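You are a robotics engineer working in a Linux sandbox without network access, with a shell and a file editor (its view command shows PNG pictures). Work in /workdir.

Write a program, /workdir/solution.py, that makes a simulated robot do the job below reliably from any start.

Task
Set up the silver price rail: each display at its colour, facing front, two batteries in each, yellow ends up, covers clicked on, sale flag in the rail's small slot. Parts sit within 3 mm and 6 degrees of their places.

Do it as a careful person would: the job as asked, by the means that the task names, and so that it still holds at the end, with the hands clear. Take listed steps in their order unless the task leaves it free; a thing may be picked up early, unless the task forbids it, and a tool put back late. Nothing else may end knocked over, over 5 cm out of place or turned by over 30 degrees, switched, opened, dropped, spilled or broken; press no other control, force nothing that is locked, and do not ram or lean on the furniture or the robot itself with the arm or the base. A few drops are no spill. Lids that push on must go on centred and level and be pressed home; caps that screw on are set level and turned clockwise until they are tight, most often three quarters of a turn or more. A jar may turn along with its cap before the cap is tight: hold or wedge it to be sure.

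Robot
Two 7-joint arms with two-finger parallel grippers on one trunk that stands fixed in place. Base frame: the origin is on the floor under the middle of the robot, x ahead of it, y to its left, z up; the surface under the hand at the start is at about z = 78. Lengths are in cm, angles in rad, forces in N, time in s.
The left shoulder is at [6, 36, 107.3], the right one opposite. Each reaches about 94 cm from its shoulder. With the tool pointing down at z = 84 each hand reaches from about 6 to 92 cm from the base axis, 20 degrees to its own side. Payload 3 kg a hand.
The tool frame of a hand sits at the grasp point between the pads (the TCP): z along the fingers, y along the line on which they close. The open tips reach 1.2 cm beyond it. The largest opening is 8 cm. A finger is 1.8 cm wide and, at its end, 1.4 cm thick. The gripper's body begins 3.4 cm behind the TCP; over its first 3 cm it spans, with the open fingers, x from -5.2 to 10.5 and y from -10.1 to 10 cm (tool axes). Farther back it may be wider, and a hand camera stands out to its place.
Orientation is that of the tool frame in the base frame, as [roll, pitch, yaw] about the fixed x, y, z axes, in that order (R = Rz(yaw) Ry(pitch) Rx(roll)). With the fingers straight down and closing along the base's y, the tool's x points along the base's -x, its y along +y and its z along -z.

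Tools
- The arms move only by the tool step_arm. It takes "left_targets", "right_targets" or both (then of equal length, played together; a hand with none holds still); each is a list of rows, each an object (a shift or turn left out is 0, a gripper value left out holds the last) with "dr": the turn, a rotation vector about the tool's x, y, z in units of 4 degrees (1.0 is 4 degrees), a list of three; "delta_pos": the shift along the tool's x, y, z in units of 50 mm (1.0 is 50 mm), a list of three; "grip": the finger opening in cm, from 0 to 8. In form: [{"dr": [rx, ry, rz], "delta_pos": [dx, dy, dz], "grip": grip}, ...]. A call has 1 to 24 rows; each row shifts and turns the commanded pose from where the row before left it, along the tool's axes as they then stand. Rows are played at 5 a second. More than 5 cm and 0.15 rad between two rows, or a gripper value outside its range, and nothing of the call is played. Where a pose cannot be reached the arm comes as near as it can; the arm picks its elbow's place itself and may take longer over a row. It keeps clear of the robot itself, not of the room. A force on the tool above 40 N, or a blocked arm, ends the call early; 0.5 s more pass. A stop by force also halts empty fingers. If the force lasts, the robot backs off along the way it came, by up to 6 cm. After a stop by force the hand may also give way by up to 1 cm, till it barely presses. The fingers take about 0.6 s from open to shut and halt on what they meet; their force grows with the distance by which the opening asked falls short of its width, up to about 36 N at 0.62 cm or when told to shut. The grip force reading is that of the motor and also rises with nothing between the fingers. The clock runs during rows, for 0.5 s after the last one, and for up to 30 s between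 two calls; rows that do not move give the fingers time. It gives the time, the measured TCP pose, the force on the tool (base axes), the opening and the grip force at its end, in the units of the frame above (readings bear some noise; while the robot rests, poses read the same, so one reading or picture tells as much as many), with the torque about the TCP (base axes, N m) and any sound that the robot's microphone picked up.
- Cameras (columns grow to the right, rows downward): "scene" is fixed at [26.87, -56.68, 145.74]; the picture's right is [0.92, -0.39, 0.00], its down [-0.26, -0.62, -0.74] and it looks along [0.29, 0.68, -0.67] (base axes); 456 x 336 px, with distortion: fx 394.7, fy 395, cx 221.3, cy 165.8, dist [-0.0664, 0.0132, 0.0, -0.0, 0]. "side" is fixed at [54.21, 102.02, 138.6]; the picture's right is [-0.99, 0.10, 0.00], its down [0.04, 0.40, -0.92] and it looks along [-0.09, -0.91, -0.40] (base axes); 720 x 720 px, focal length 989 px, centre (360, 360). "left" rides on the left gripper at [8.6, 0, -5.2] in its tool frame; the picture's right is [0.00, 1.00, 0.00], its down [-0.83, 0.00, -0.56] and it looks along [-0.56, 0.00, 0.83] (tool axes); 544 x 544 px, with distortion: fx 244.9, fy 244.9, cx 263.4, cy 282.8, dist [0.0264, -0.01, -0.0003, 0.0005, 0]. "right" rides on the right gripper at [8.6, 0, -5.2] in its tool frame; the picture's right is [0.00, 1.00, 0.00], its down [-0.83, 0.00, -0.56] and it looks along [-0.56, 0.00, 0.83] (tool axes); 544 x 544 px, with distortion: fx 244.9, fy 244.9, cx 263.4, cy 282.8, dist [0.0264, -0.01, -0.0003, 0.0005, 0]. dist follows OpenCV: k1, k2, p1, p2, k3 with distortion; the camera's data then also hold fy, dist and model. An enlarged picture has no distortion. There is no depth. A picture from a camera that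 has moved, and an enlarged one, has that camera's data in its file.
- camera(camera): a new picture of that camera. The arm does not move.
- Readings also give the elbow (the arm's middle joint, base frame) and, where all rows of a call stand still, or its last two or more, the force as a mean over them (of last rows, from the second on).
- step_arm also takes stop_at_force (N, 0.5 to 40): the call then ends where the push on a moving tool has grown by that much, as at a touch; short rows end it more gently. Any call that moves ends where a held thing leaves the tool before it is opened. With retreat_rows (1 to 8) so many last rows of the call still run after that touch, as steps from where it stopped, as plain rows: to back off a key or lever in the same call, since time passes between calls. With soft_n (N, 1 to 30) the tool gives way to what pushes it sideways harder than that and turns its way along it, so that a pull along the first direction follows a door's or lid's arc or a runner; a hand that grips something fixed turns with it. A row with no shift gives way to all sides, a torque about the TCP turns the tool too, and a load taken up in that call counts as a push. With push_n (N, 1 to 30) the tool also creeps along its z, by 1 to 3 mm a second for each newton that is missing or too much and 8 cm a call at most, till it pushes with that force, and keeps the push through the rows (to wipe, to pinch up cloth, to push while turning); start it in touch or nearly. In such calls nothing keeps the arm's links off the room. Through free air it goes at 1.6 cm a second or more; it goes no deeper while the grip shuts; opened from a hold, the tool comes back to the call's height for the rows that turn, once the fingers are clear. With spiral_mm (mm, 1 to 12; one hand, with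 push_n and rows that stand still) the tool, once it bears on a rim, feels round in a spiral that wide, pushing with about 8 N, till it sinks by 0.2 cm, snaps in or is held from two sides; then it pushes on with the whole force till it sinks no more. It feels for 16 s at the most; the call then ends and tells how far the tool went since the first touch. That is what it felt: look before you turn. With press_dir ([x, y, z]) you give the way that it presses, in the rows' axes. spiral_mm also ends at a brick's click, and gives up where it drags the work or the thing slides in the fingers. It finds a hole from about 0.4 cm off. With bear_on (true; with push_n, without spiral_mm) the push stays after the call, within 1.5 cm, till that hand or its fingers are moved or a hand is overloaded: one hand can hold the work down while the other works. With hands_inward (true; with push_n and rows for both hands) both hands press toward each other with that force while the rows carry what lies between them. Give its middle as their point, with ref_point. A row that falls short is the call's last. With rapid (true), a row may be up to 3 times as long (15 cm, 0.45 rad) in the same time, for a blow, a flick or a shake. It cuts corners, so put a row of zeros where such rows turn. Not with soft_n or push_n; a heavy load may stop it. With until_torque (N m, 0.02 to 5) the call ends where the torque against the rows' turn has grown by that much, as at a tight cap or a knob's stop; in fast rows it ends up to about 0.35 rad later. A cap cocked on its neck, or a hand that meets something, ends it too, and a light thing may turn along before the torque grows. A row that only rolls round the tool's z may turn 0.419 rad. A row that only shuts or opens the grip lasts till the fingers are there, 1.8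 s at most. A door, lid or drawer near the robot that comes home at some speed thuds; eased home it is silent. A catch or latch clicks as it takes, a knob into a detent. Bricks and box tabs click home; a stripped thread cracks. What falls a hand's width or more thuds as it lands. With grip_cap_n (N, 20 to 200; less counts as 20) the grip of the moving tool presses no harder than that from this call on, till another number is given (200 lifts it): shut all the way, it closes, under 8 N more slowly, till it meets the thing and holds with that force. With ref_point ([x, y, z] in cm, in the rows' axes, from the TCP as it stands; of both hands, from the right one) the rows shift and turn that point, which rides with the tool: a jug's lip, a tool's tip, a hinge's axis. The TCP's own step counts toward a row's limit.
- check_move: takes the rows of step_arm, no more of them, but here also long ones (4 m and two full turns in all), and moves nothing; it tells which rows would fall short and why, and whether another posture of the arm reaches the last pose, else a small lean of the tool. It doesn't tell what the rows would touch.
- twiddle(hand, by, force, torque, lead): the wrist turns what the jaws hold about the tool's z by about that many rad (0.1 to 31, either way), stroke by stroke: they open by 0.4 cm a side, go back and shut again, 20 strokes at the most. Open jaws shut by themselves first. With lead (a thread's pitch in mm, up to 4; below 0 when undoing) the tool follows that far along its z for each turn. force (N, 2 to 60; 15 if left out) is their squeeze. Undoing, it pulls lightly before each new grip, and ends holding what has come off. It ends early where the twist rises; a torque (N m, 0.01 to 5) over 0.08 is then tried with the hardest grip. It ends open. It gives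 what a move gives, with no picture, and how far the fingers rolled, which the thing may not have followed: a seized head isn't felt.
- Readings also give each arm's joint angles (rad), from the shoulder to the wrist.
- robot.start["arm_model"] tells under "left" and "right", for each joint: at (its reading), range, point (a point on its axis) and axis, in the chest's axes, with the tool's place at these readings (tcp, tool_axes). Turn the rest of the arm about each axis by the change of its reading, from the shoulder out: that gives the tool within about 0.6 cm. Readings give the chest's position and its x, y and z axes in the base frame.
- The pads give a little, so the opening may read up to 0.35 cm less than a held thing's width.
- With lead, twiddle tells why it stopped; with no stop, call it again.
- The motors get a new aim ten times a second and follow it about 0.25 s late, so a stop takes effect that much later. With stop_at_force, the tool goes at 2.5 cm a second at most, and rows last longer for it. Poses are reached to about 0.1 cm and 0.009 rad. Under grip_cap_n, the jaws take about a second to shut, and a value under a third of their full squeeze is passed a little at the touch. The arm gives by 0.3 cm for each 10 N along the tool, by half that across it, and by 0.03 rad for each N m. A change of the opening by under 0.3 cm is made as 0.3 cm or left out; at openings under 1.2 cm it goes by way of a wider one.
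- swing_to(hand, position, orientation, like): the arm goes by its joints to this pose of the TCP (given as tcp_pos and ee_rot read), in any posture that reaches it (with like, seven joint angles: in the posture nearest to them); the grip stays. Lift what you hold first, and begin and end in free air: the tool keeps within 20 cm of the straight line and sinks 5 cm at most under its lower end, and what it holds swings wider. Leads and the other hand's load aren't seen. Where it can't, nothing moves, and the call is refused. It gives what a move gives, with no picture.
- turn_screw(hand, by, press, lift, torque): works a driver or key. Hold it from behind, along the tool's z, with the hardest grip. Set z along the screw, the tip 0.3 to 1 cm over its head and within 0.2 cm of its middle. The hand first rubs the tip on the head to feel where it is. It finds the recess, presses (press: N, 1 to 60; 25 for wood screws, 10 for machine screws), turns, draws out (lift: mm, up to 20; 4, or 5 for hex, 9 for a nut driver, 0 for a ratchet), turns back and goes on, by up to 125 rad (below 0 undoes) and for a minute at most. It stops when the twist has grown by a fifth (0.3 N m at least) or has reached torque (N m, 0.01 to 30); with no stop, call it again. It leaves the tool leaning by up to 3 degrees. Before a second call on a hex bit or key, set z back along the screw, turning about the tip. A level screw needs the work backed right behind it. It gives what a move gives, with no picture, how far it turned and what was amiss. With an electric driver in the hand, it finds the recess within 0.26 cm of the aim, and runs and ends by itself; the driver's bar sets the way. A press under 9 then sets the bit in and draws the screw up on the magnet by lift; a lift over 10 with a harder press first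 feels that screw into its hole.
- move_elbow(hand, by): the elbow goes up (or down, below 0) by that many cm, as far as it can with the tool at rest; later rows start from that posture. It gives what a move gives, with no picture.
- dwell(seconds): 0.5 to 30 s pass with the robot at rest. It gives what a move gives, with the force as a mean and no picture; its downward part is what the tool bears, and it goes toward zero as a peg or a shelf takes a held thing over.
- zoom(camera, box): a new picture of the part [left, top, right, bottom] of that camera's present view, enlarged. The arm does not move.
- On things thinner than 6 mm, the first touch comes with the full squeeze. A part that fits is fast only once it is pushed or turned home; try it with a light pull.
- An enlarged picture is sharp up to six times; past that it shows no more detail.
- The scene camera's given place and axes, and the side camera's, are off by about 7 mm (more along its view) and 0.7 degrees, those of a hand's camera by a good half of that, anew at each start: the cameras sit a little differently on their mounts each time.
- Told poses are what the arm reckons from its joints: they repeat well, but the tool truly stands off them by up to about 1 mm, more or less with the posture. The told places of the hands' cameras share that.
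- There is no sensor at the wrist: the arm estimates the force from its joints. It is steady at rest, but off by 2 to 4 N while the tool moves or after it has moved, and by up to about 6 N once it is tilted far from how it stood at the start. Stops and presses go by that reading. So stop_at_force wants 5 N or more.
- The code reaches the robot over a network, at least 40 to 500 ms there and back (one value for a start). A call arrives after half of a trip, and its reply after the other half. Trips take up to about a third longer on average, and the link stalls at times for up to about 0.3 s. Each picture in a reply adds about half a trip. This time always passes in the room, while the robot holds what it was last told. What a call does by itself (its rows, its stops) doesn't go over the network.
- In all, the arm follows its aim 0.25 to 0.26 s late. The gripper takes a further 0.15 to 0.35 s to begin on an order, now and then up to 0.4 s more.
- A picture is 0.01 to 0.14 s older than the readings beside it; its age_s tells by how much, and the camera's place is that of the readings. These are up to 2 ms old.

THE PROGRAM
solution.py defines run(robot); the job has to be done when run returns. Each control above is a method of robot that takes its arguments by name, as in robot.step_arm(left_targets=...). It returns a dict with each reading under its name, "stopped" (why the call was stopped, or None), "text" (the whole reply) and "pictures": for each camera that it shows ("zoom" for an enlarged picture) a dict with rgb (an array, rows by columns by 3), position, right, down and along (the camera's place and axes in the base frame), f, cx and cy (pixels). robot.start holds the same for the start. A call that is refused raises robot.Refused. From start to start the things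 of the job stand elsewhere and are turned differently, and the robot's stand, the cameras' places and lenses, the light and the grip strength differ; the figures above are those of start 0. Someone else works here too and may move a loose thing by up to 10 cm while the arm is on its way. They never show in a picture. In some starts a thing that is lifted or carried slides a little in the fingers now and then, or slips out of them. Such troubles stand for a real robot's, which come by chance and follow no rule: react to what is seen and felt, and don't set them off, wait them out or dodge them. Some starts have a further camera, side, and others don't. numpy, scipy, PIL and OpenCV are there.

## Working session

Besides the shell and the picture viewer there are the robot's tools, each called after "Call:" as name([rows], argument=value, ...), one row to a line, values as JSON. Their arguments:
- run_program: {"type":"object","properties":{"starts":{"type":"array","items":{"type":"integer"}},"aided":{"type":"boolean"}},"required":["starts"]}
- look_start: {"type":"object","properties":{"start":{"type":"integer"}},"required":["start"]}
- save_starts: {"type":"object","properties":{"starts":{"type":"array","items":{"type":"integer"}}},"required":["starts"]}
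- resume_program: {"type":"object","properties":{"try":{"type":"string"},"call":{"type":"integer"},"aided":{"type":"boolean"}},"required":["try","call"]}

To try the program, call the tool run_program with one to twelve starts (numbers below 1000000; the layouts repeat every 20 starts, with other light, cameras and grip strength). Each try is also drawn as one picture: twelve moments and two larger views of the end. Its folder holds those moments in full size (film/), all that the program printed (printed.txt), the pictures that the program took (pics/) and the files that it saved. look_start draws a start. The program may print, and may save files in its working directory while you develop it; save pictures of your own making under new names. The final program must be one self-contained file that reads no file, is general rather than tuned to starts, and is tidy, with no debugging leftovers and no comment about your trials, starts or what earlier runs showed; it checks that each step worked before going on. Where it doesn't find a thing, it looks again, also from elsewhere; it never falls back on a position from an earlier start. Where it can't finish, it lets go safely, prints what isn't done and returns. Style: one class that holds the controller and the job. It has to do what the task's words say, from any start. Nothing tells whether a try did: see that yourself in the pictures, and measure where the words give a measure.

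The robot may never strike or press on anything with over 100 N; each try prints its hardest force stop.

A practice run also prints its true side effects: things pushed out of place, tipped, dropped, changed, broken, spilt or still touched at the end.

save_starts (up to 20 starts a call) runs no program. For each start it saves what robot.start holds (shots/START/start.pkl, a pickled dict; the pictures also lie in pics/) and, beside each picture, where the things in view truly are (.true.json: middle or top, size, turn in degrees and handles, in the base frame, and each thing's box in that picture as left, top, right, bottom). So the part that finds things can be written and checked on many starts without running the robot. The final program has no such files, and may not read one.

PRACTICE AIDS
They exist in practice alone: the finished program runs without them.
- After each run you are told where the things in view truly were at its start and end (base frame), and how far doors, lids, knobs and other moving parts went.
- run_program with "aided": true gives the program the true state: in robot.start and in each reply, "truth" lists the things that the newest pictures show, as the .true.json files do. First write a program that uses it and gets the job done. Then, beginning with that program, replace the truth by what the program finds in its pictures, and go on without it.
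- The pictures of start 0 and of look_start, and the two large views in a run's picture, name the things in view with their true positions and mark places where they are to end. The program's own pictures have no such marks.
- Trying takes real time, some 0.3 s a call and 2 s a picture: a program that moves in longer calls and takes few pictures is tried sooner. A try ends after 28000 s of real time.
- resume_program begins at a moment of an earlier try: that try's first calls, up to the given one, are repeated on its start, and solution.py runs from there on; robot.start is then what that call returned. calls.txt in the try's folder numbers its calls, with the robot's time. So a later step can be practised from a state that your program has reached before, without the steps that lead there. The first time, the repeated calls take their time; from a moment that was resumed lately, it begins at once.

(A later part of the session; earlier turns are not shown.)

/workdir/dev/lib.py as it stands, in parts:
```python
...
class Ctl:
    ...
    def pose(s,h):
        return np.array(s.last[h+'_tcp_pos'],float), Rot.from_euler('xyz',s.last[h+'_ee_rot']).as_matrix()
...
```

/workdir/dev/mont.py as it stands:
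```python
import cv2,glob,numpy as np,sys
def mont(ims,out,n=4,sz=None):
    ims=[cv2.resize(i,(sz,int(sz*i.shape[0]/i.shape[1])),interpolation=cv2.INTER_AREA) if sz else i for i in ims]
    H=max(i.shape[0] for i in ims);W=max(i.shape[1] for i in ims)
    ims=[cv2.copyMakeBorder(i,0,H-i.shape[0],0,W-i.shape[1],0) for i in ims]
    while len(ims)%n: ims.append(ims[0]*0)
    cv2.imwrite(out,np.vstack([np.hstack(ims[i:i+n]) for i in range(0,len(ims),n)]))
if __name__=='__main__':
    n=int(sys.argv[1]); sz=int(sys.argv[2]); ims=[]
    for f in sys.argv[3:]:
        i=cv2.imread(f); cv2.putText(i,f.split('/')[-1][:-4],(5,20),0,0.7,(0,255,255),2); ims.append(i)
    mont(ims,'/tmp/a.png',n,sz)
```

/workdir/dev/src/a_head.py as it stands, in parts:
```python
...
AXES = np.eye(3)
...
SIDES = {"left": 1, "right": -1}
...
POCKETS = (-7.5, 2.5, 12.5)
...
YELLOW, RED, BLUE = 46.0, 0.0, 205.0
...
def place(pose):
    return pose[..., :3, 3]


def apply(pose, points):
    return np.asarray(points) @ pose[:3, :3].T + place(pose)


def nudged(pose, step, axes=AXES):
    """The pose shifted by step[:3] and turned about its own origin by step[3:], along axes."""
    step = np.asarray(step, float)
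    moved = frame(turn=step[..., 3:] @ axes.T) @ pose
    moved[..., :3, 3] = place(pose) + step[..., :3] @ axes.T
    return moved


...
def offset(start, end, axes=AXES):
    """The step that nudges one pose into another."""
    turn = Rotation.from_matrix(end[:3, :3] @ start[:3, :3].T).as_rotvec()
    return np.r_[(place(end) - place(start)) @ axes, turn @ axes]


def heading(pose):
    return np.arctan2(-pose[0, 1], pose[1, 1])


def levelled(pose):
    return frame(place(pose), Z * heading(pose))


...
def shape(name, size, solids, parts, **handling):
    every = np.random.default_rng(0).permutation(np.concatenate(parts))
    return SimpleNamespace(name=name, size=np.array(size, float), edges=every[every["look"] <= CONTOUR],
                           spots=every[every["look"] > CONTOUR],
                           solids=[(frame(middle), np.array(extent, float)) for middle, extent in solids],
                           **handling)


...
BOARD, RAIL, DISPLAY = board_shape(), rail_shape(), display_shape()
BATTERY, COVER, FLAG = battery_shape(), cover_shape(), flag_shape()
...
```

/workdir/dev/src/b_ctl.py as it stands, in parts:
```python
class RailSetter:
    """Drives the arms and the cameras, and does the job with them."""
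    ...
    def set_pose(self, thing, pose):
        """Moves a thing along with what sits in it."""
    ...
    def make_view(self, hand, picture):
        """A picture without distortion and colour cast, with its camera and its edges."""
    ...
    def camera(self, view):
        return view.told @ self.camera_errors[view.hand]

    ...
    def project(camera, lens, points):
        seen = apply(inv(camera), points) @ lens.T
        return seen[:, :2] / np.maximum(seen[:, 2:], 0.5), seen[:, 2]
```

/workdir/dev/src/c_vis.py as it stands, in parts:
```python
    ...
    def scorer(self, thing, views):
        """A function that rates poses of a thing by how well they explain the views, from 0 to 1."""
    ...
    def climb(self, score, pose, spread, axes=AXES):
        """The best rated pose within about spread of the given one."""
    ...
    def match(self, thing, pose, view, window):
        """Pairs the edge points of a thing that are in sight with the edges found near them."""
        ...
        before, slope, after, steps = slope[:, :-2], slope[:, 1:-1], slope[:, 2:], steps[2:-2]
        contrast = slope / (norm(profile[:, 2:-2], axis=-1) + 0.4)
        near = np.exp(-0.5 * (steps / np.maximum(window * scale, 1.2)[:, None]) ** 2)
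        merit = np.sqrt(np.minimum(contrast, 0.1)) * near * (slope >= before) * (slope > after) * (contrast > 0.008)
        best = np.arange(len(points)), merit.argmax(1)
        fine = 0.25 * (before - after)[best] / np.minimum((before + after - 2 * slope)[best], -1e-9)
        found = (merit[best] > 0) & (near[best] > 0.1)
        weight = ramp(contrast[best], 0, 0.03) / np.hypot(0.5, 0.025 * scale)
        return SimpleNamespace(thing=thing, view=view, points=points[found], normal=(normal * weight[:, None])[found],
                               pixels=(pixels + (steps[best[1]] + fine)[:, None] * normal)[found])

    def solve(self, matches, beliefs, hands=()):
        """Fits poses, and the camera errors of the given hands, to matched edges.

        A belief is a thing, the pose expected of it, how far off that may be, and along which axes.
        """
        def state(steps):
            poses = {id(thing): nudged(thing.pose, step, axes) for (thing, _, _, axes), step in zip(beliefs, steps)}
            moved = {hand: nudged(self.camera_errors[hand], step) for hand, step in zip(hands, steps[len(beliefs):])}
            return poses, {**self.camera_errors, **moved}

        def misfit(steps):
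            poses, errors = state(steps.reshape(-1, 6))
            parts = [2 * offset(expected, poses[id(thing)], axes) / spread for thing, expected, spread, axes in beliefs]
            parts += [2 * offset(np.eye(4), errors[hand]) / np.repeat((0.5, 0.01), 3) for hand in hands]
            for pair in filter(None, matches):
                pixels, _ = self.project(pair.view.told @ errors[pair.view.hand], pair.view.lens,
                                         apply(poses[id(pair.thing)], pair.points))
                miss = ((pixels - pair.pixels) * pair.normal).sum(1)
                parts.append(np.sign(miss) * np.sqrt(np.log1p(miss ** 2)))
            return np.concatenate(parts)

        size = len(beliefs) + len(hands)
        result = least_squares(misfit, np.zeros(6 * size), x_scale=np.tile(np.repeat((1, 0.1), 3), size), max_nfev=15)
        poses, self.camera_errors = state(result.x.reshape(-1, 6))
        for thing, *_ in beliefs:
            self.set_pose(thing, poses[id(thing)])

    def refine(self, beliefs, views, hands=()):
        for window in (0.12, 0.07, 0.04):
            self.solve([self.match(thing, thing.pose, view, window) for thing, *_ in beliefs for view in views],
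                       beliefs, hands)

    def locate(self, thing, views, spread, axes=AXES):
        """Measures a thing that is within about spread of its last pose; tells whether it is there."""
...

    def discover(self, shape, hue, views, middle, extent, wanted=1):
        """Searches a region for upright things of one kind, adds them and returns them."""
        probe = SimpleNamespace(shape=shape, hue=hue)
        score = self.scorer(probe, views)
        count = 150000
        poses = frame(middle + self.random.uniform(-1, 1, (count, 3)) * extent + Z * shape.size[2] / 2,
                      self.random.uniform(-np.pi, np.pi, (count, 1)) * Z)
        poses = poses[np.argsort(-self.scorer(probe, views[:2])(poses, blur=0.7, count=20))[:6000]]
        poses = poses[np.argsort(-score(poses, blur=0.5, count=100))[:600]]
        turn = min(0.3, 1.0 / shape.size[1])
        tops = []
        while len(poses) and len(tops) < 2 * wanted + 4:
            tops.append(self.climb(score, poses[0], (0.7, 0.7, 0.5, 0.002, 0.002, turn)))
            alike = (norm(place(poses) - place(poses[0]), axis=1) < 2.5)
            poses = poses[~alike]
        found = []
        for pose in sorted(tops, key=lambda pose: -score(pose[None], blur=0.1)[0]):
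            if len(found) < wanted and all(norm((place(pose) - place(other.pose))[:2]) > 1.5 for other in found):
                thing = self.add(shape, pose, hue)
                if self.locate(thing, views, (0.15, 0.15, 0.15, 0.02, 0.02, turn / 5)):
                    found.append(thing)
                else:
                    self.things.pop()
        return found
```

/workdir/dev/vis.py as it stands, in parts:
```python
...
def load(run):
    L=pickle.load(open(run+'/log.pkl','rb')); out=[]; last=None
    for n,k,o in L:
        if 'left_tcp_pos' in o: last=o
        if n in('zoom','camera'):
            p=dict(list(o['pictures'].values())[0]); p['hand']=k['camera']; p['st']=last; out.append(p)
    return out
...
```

```bash
cd /workdir && cat > dev/off.py <<'E'
import sys,pickle,time,numpy as np,cv2
from types import SimpleNamespace
src=''.join(open('/workdir/dev/src/'+f).read() for f in ('a_head.py','b_ctl.py','c_vis.py','d_job.py') if __import__('os').path.exists('/workdir/dev/src/'+f))
open('/tmp/sol.py','w').write(src); sys.path.insert(0,'/tmp')
from sol import *
np.set_printoptions(precision=2,suppress=True,linewidth=200)
NAMES={'display':'price display','battery':'battery','cover':'battery cover','sale flag':'sale flag','rail':'price rail','parts board':'parts board'}
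def err(th,truth):
    T=[t for t in truth if t['name']==NAMES[th.shape.name]]
    if not T: return None
    t=min(T,key=lambda t:norm(place(th.pose)-t['centre']))
    return np.r_[place(th.pose)-t['centre'],(np.degrees(heading(th.pose))-t['yaw']-90+90)%180-90,np.degrees(np.arccos(min(1,th.pose[2,2])))]
def draw(s,view,things,k=1,window=0.05):
    im=np.clip(view.image*170,0,255).astype(np.uint8)[...,::-1]; im=cv2.resize(im,None,fx=k,fy=k,interpolation=cv2.INTER_CUBIC)
    for th in things:
        m=s.match(th,th.pose,view,window)
        if not m: continue
        px,_=s.project(s.camera(view),view.lens,apply(th.pose,m.points))
        for a,b in zip(px,m.pixels):
            cv2.circle(im,tuple(((b+.5)*k*16-8).astype(int).tolist()),12,(0,0,255),-1,cv2.LINE_AA,4)
            cv2.circle(im,tuple(((a+.5)*k*16-8).astype(int).tolist()),12,(0,255,0),-1,cv2.LINE_AA,4)
    return im
E
cat > dev/t1.py <<'E'
from off import *
from mont import mont
for run in sys.argv[1:]:
    r,log=pickle.load(open(f'/workdir/runs/{run}/log.pkl','rb'))
    s=RailSetter(SimpleNamespace(start=log[0][2])); V=[]
    for h,p,rep in log[:-1]: s.reply=rep; s.hand=h; V.append(s.make_view(h,p))
    truth=[t for l in log for t in l[2]['truth'] if 'centre' in t]
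    print(run,s.whites)
    for v in V[:3]:
        t=time.time(); f=s.discover(RAIL,None,[v],np.array([62,5,79.4]),(22,30,1.0))
        print('rail',[(err(x,truth),x.rating) for x in f],round(time.time()-t,1)); 
        if v is not V[2]: s.things=[]
    rail=f[0]
    t=time.time(); f=s.discover(BOARD,BLUE,[V[2]],place(rail.pose)-Z*2.9,(15,15,.5)); print('board',[(err(x,truth),x.rating) for x in f],round(time.time()-t,1)); board=f[0]
    M=[];t=time.time()
    for v in V[2:]:
        for th in (rail,board):
            p=th.pose; ok=s.locate(th,[v],(.6,.6,.6,.012,.012,.012)); print(round(th.rating,2),end=' ')
            if ok: M.append(s.match(th,th.pose,v,.06))
            th.pose=p
    B=[(th,levelled(th.pose),np.array([2,2,2,.01,.01,.1]),AXES) for th in (rail,board)]
    s.solve(M,B,list(SIDES)); s.refine(B,V[2:],list(SIDES))
    print(round(time.time()-t,1)); print(err(rail,truth),err(board,truth),[offset(np.eye(4),s.camera_errors[h])*np.repeat((1,100),3) for h in SIDES])
    W=[V[i] for i in (3,6,7,2,5,9)]
    hues=[]
    for y in POCKETS:
        hh=[]
        for v in W:
            px,_=s.project(s.camera(v),v.lens,apply(rail.pose,[(-1.85,y+d,1.5) for d in (-3,-1,1,3)])); px=np.clip(px+.5,0,543).astype(int)
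            hh+=[(v.hsv[0][b,a]) for a,b in px if v.hsv[1][b,a]>.4]
        hues.append(np.degrees(np.angle(np.exp(1j*np.radians(hh)).mean())))
    print(hues)
    mid=place(board.pose)*(1,1,0)+Z*(place(board.pose)[2]-.6)
    for sh,hue,n in [(DISPLAY,h,1) for h in hues]+[(FLAG,RED,1),(BATTERY,YELLOW,6),(COVER,None,3)]:
        t=time.time(); f=s.discover(sh,hue,W[:4],mid,(14,27,.9),n); print(sh.name,round(time.time()-t,1),*[f'{err(x,truth)} {x.rating:.2f};' for x in f])
    mont([draw(s,V[i],s.things,2)[:800] for i in (2,3,5,8)],'/tmp/a.png',2)
E
cd dev && python3 t1.py 017_start21
```

```text
017_start21 {'left': array([159.37, 148.73, 136.9 ], dtype=float32), 'right': array([135.49, 129.03, 120.  ], dtype=float32)}
rail [(array([ 0.53,  0.06, -0.45,  0.07,  1.06]), np.float64(0.8734759174613015))] 0.8
rail [(array([ 0.55,  0.13, -0.71, -0.11,  1.6 ]), np.float64(0.7675241896203933))] 0.9
rail [(array([ 0.84,  0.31, -0.74, -0.46,  0.26]), np.float64(0.8817866550307207))] 0.9
board [(array([ 0.81,  0.31, -0.78, -0.44,  0.13]), np.float64(0.5700387208709089))] 0.9
0.88 0.57 0.84 0.64 0.88 0.55 0.87 0.58 0.85 0.56 0.78 0.6 0.82 0.54 0.77 0.6 3.5
[-0.04 -0.12 -0.1  -0.58  0.22] [-0.14 -0.06 -0.08 -0.67  0.29] [array([ 0.1 , -0.08, -1.09,  0.51, -0.12,  0.66]), array([-0.1 , -0.13, -1.  ,  0.11, -0.31,  1.02])]
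[np.float32(-21.90597), np.float32(135.00279), np.float32(21.084827)]
display 3.0 [ 0.12 -0.05 -0.06 -0.64  0.55] 0.65;
display 3.1 [-0.15 -0.02 -0.09 -0.71  0.64] 0.63;
display 3.2 [-0.05 -0.06 -0.03 -0.7   0.84] 0.67;
sale flag 2.5 [-0.08 -0.2  -0.12  6.12  0.9 ] 0.61;
battery 5.6 [ -0.28   0.04   0.02 -23.38   0.92] 0.71; [-0.27  0.01  0.03 28.33  0.54] 0.71; [ -0.22   0.06   0.04 -29.43   0.82] 0.70; [-0.22  0.01  0.07 21.42  0.49] 0.66; [-0.36 -0.02 -0.1  62.01  0.59] 0.61; [ -0.35  -0.1   -0.04 -56.23   0.59] 0.59;
cover 5.0 [-0.14  0.06 -0.03 -0.62  0.21] 0.86; [-0.    0.03 -0.05 -0.66  0.32] 0.86; [ 0.18  0.02  0.   -0.53  0.63] 0.83;
```

View /tmp/a.png

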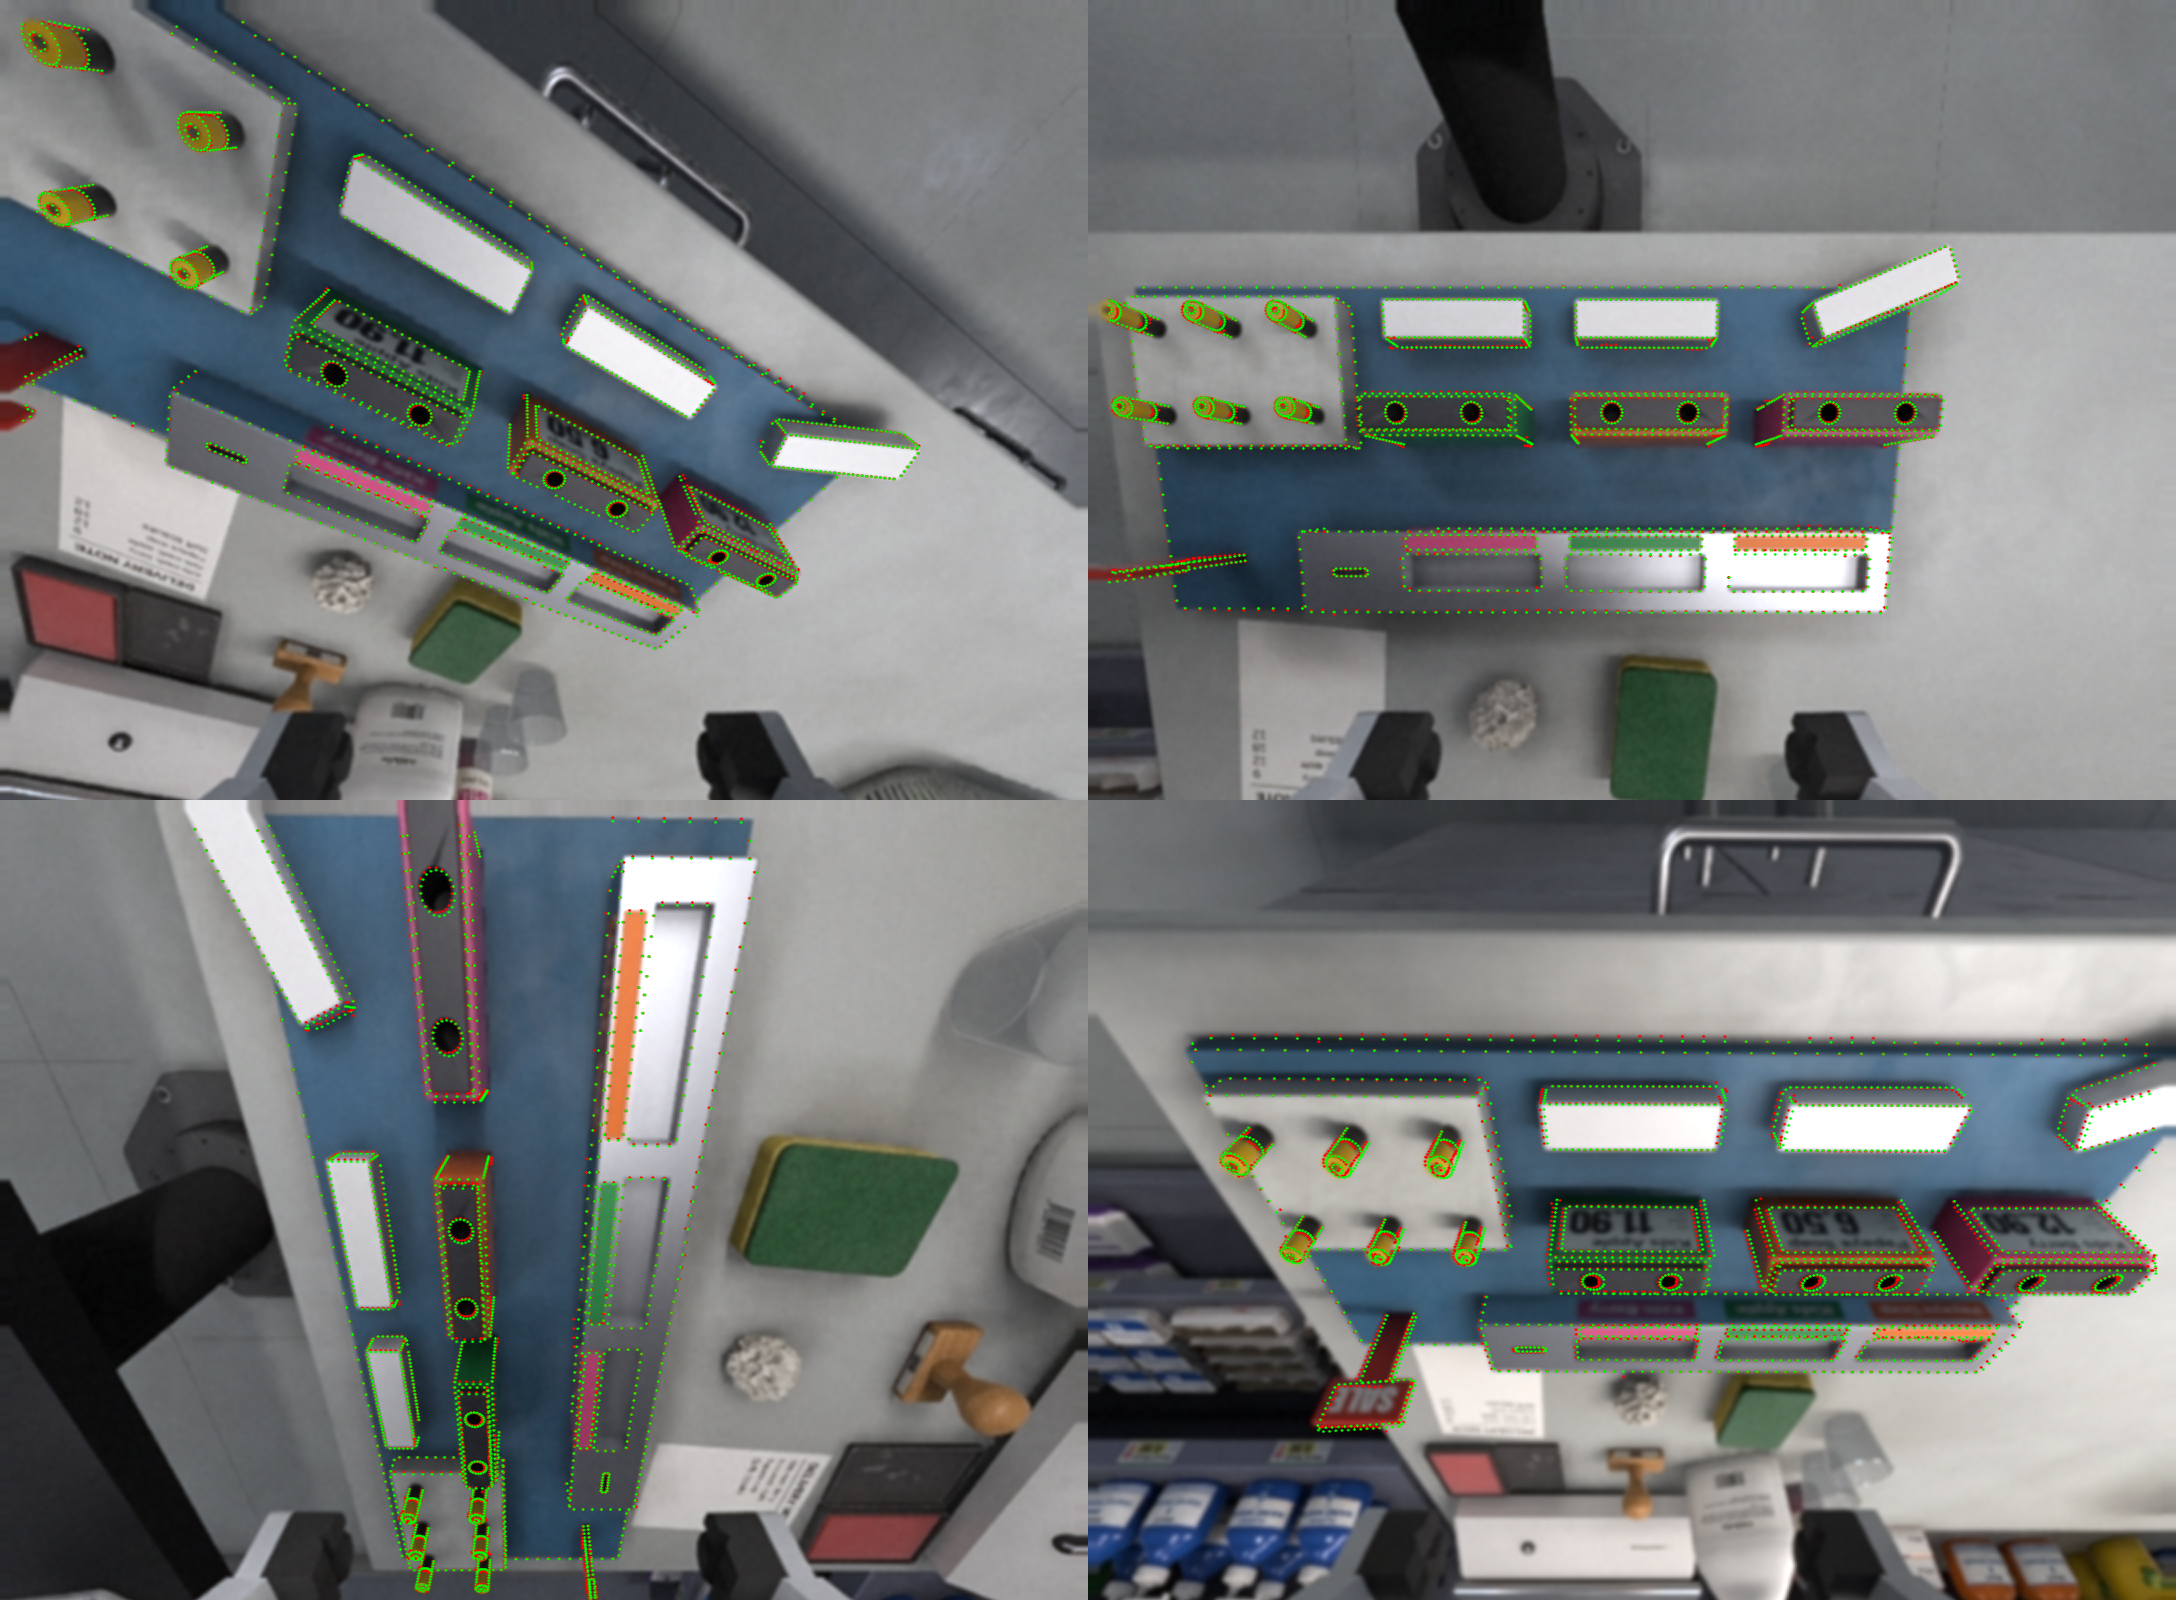

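```bash
cd /workdir/dev/src && python3 - <<'E'
s=open('c_vis.py').read()
a=s.index('    def solve(self'); b=s.index('    def discover(')
s=s[:a]+'''    def refine(self, thing, pose, views, spread, axes=AXES):
        """Fits a pose to the edges near it; the thing's last pose counts as known to within spread."""
        def misfit(step):
            tried = nudged(pose, step, axes)
            parts = [2 * offset(thing.pose, tried, axes) / spread]
            for pair in pairs:
                pixels, _ = self.project(pair.camera, pair.lens, apply(tried, pair.points))
                miss = ((pixels - pair.pixels) * pair.normal).sum(1)
                parts.append(np.sign(miss) * np.sqrt(np.log1p(miss ** 2)))
            return np.concatenate(parts)

        for window in (0.1, 0.06, 0.04):
            pairs = list(filter(None, (self.match(thing, pose, view, window) for view in views)))
            pose = nudged(pose, least_squares(misfit, np.zeros(6), x_scale="jac", max_nfev=20).x, axes)
        return pose

    def measure(self, thing, views, spread, axes=AXES):
        """The pose of a thing that is within about spread of its last one, or None if it isn't there."""
        score, spread = self.scorer(thing, views), np.array(spread)
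        pose = self.refine(thing, self.climb(score, thing.pose, spread, axes), views, spread, axes)
        self.rating = score(pose[None], blur=0.06)[0]
        return pose if self.rating > 0.5 else None

    def locate(self, thing, views, spread, axes=AXES):
        pose = self.measure(thing, views, spread, axes)
        if pose is not None:
            self.set_pose(thing, pose)
        return pose is not None

    def calibrate(self, landmarks, views):
        """Finds how the hand cameras sit on their mounts, from things that all views must agree on."""
        sightings = [(index, view, self.measure(thing, [view], np.repeat((0.7, 0.015), 3)))
                     for index, thing in enumerate(landmarks) for view in views]
        sightings = [(index, view, inv(self.camera(view)) @ pose) for index, view, pose in sightings if pose is not None]

        def state(steps):
            errors = dict(zip(SIDES, nudged(np.eye(4), steps[:2])))
            return errors, [nudged(thing.pose, step) for thing, step in zip(landmarks, steps[2:])]

        def misfit(steps):
            steps = steps.reshape(-1, 6)
            errors, poses = state(steps)
            parts = [offset(poses[index], view.told @ errors[view.hand] @ seen) / np.repeat((0.06, 0.004), 3)
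                     for index, view, seen in sightings]
            parts += [offset(levelled(pose), pose)[3:5] / 0.002 for pose in poses]
            return np.concatenate(parts + list(steps[:2] / np.repeat((0.5, 0.008), 3)))

        result = least_squares(misfit, np.zeros(6 * len(landmarks) + 12), loss="soft_l1", x_scale="jac")
        self.camera_errors, poses = state(result.x.reshape(-1, 6))
        for thing, pose in zip(landmarks, poses):
            self.set_pose(thing, levelled(pose))
        return all(len({id(view) for _, view, _ in sightings if view.hand == hand}) >= 3 for hand in SIDES)

'''+s[b:]
s=s.replace("return SimpleNamespace(thing=thing, view=view, points=points[found], normal=(normal * weight[:, None])[found],\n","return SimpleNamespace(camera=camera, lens=view.lens, points=points[found],\n                               normal=(normal * weight[:, None])[found],\n")
open('c_vis.py','w').write(s)
s=open('../t1.py').read()
a=s.index('    M=[];t='); b=s.index('    print(round(time.time()-t,1)); print(err')
s=s[:a]+"    t=time.time(); print(s.calibrate([rail,board],V[2:]))\n"+s[b:]
s=s.replace('x.rating','s.scorer(x,W if "W" in dir() else V[2:3])(x.pose[None],.06)[0]')
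s=s.replace('[(err(x,truth),s.scorer(x,W if "W" in dir() else V[2:3])(x.pose[None],.06)[0]) for x in f]','[err(x,truth) for x in f],round(s.rating,2)')
s=s.replace('''*[f'{err(x,truth)} {s.scorer(x,W if "W" in dir() else V[2:3])(x.pose[None],.06)[0]:.2f};' for x in f]''','''*[f'{err(x,truth)} {s.scorer(x,W[:4])(x.pose[None],.06)[0]:.2f};' for x in f]''')
open('../t1.py','w').write(s)
E
cd .. && python3 t1.py 017_start21 017_start27 017_start33 017_start34 017_start46 2>&1 | cut -c1-260
```

```text
017_start21 {'left': array([159.37, 148.73, 136.9 ], dtype=float32), 'right': array([135.49, 129.03, 120.  ], dtype=float32)}
rail [array([ 0.53,  0.06, -0.45,  0.07,  1.06])] 0.87 0.8
rail [array([ 0.55,  0.13, -0.71, -0.11,  1.6 ])] 0.77 0.9
rail [array([ 0.84,  0.31, -0.74, -0.46,  0.27])] 0.88 1.0
board [array([ 0.81,  0.32, -0.76, -0.47,  0.11])] 0.58 0.9
True
2.1
[-0.05 -0.09 -0.09 -0.47  0.  ] [-0.13 -0.02 -0.08 -0.41  0.  ] [array([ 0.07, -0.06, -1.09,  0.54,  0.09,  0.33]), array([ 0.  , -0.02, -0.96,  0.38, -0.45,  0.55])]
[np.float32(-21.905893), np.float32(134.96338), np.float32(21.035208)]
display 2.5 [ 0.07 -0.07 -0.04 -0.4   0.78] 0.65;
display 2.2 [-0.11 -0.02 -0.08 -0.52  0.73] 0.63;
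display 2.2 [-0.04 -0.06 -0.01 -0.53  0.99] 0.67;
sale flag 2.1 [ 0.01 -0.17 -0.13  6.07  0.74] 0.62;
battery 4.5 [-0.18 -0.01  0.04 28.25  0.53] 0.71; [-0.19  0.02  0.02 67.27  0.71] 0.71; [-0.14  0.04  0.06 63.03  0.64] 0.69; [-0.15 -0.    0.07 21.95  0.45] 0.65; [-0.25 -0.03 -0.06 61.04  0.28] 0.61; [-0.25 -0.11 -0.06 33.93  0.62] 0.59;
cover 3.9 [ 0.    0.01 -0.02 -0.47  0.25] 0.86; [-0.09  0.04 -0.03 -0.41  0.15] 0.86; [ 0.13 -0.02  0.01 -0.26  0.63] 0.83;
017_start27 {'left': array([158.1 , 159.95, 165.04], dtype=float32), 'right': array([125.89, 130.09, 139.32], dtype=float32)}
rail [array([ 0.18, -0.05,  0.37,  0.27,  0.96])] 0.86 0.8
rail [array([ 0.44,  0.47, -0.37,  0.03,  1.29])] 0.79 0.8
rail [array([ 0.1 , -0.04,  0.13, -0.13,  0.85])] 0.88 0.8
board [array([ 0.04, -0.07,  0.02,  0.16,  0.83])] 0.54 0.8
True
1.7
[ 0.04  0.16 -0.16  0.05  0.  ] [-0.01  0.1  -0.16  0.2   0.  ] [array([-0.07,  0.08,  0.14,  0.84,  0.67,  0.32]), array([-0.14, -0.27, -0.29, -0.39, -0.32, -0.56])]
[np.float32(-22.995157), np.float32(137.59312), np.float32(20.072691)]
display 2.6 [-0.04  0.11 -0.12  0.02  0.98] 0.69;
display 2.9 [-0.    0.13 -0.13  0.12  0.85] 0.69;
display 3.1 [-0.01  0.13 -0.1   0.13  0.69] 0.75;
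sale flag 2.5 [ 0.12  0.11 -0.25  1.7   1.83] 0.58;
battery 5.2 [ 0.04  0.03 -0.14 24.11  0.75] 0.72; [ 0.07  0.09 -0.08 79.99  0.82] 0.70; [ 0.07  0.07 -0.09 89.05  0.61] 0.69; [  0.05   0.06  -0.16 -74.7    0.43] 0.67; [  0.09   0.16   0.02 -64.71   0.25] 0.56; [  0.09   0.12  -0.04 -77.31   0.26] 0.57;
cover 4.0 [ 0.04  0.14 -0.13 -0.54  0.48] 0.85; [ 0.02  0.14 -0.09  0.11  0.71] 0.84; [-0.01  0.11 -0.07  0.16  0.33] 0.80;
017_start33 {'left': array([155.91, 159.85, 156.85], dtype=float32), 'right': array([109.72, 121.03, 131.52], dtype=float32)}
rail [array([ 0.53,  0.06, -0.55, -0.02,  0.76])] 0.82 0.8
rail [array([-0.21,  0.19,  0.61, -0.24,  0.61])] 0.86 1.0
rail [array([ 0.44,  0.36, -0.51, -0.11,  0.53])] 0.88 1.0
board [array([ 0.39,  0.34, -0.47, -0.11,  0.25])] 0.57 1.0
True
2.2
[ 0.04 -0.1  -0.12 -0.17  0.  ] [-0.04 -0.16 -0.13 -0.14  0.  ] [array([-0.22, -0.14, -0.67,  0.08,  0.03,  0.21]), array([-0.01,  0.09,  0.54,  0.6 , -0.91, -0.38])]
[np.float32(-23.072203), np.float32(136.81902), np.float32(21.222168)]
display 3.2 [ 0.03 -0.12 -0.1  -0.14  1.07] 0.68;
display 2.8 [-0.03 -0.08 -0.01 -0.29  0.22] 0.63;
display 3.2 [-0.   -0.08 -0.06 -0.12  0.93] 0.70;
sale flag 2.6 [ 0.15 -0.22 -0.26  6.42  0.6 ] 0.62;
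battery 4.9 [-0.02 -0.08  0.07 31.47  0.64] 0.69; [-0.04 -0.07  0.09 67.14  0.57] 0.68; [-0.04 -0.07  0.08 71.39  0.54] 0.70; [-0.02 -0.07  0.1  62.73  0.77] 0.67; [-0.06 -0.08  0.07 66.26  0.51] 0.60; [-0.06 -0.08  0.01 55.35  0.46] 0.60;
cover 3.8 [ 0.02 -0.08 -0.06 -0.15  0.28] 0.89; [-0.01 -0.07 -0.02 -0.14  0.29] 0.88; [ 0.04 -0.08 -0.08 -0.03  0.81] 0.79;
017_start34 {'left': array([128.03, 131.86, 130.86], dtype=float32), 'right': array([123.23, 126.62, 125.9 ], dtype=float32)}
rail [array([ 0.1 , -0.19,  0.06, -0.06,  0.76])] 0.81 0.8
rail [array([-0.29,  0.07, -0.45,  0.24,  1.55])] 0.85 0.8
rail [array([ 0.27, -0.2 , -0.  , -0.07,  0.41])] 0.88 0.9
board [array([ 0.25, -0.24, -0.06,  0.06,  0.2 ])] 0.57 1.1
True
1.9
[-0.02  0.01 -0.05  0.03  0.  ] [-0.08 -0.05 -0.02  0.09  0.  ] [array([ 0.26,  0.04, -0.12,  0.51,  0.07,  0.14]), array([-0.18,  0.31,  0.28, -0.34,  0.52, -0.18])]
[np.float32(-22.233776), np.float32(135.90999), np.float32(21.071821)]
display 2.6 [-0.09 -0.    0.   -0.02  0.73] 0.71;
display 2.6 [-0.06  0.01  0.01 -0.07  0.7 ] 0.71;
display 2.6 [-0.09  0.03  0.03  0.11  0.82] 0.77;
sale flag 2.2 [ 0.03 -0.02 -0.1   1.27  1.69] 0.63;
battery 4.3 [-0.01 -0.03  0.1  80.08  0.38] 0.75; [-0.04 -0.05  0.08 23.87  0.33] 0.73; [ 0.01 -0.07  0.04 81.25  0.41] 0.73; [ -0.02  -0.08  -0.   -70.42   0.53] 0.73; [-0.03 -0.15  0.02 70.54  0.27] 0.63; [  0.01  -0.14  -0.06 -14.44   0.19] 0.63;
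cover 3.7 [-0.05 -0.01  0.    0.21  0.45] 0.90; [-0.04 -0.02  0.    0.07  0.22] 0.88; [-0.06 -0.04  0.03 -0.03  0.16] 0.81;
017_start46 {'left': array([141.81, 137.87, 136.  ], dtype=float32), 'right': array([116.47, 114.92, 114.94], dtype=float32)}
rail [array([ 0.04,  0.02, -1.24, -0.67,  0.41])] 0.87 0.7
rail [array([ 0.56,  0.24, -0.4 , -0.17,  1.32])] 0.76 0.7
rail [array([ 0.07,  0.32, -0.87, -0.5 ,  0.14])] 0.88 0.8
board [array([-0.02,  0.34, -0.93, -0.05,  0.2 ])] 0.58 0.8
True
1.9
[-0.08 -0.05 -0.23 -0.23  0.  ] [-0.14 -0.05 -0.21 -0.09  0.  ] [array([-0.18,  0.26, -0.7 , -0.07, -0.03, -0.45]), array([-0.38, -0.21, -0.27,  0.54,  0.27,  0.03])]
[np.float32(-22.220537), np.float32(136.38777), np.float32(19.962826)]
display 2.1 [-0.06 -0.12 -0.08 -0.08  0.86] 0.64;
display 2.1 [-0.14  0.02 -0.02 -0.09  0.9 ] 0.61;
display 2.4 [-0.11 -0.06 -0.05 -0.28  1.18] 0.66;
sale flag 2.1 [-0.03 -0.   -0.26  4.84  0.84] 0.60;
battery 4.4 [-0.12  0.08  0.03 73.12  0.38] 0.65; [-0.11  0.05  0.02 59.97  0.59] 0.63; [-0.11  0.06  0.05  0.72  0.34] 0.63; [-0.09  0.05  0.08 49.71  0.9 ] 0.57; [-0.17 -0.01 -0.03 58.76  0.64] 0.59; [-0.18 -0.1  -0.12 27.99  0.58] 0.56;
cover 3.6 [-0.05 -0.02 -0.07  0.01  0.53] 0.88; [-0.08  0.03 -0.03 -0.09  0.66] 0.85; [-0.03 -0.13  0.03 -0.11  0.54] 0.80;
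```

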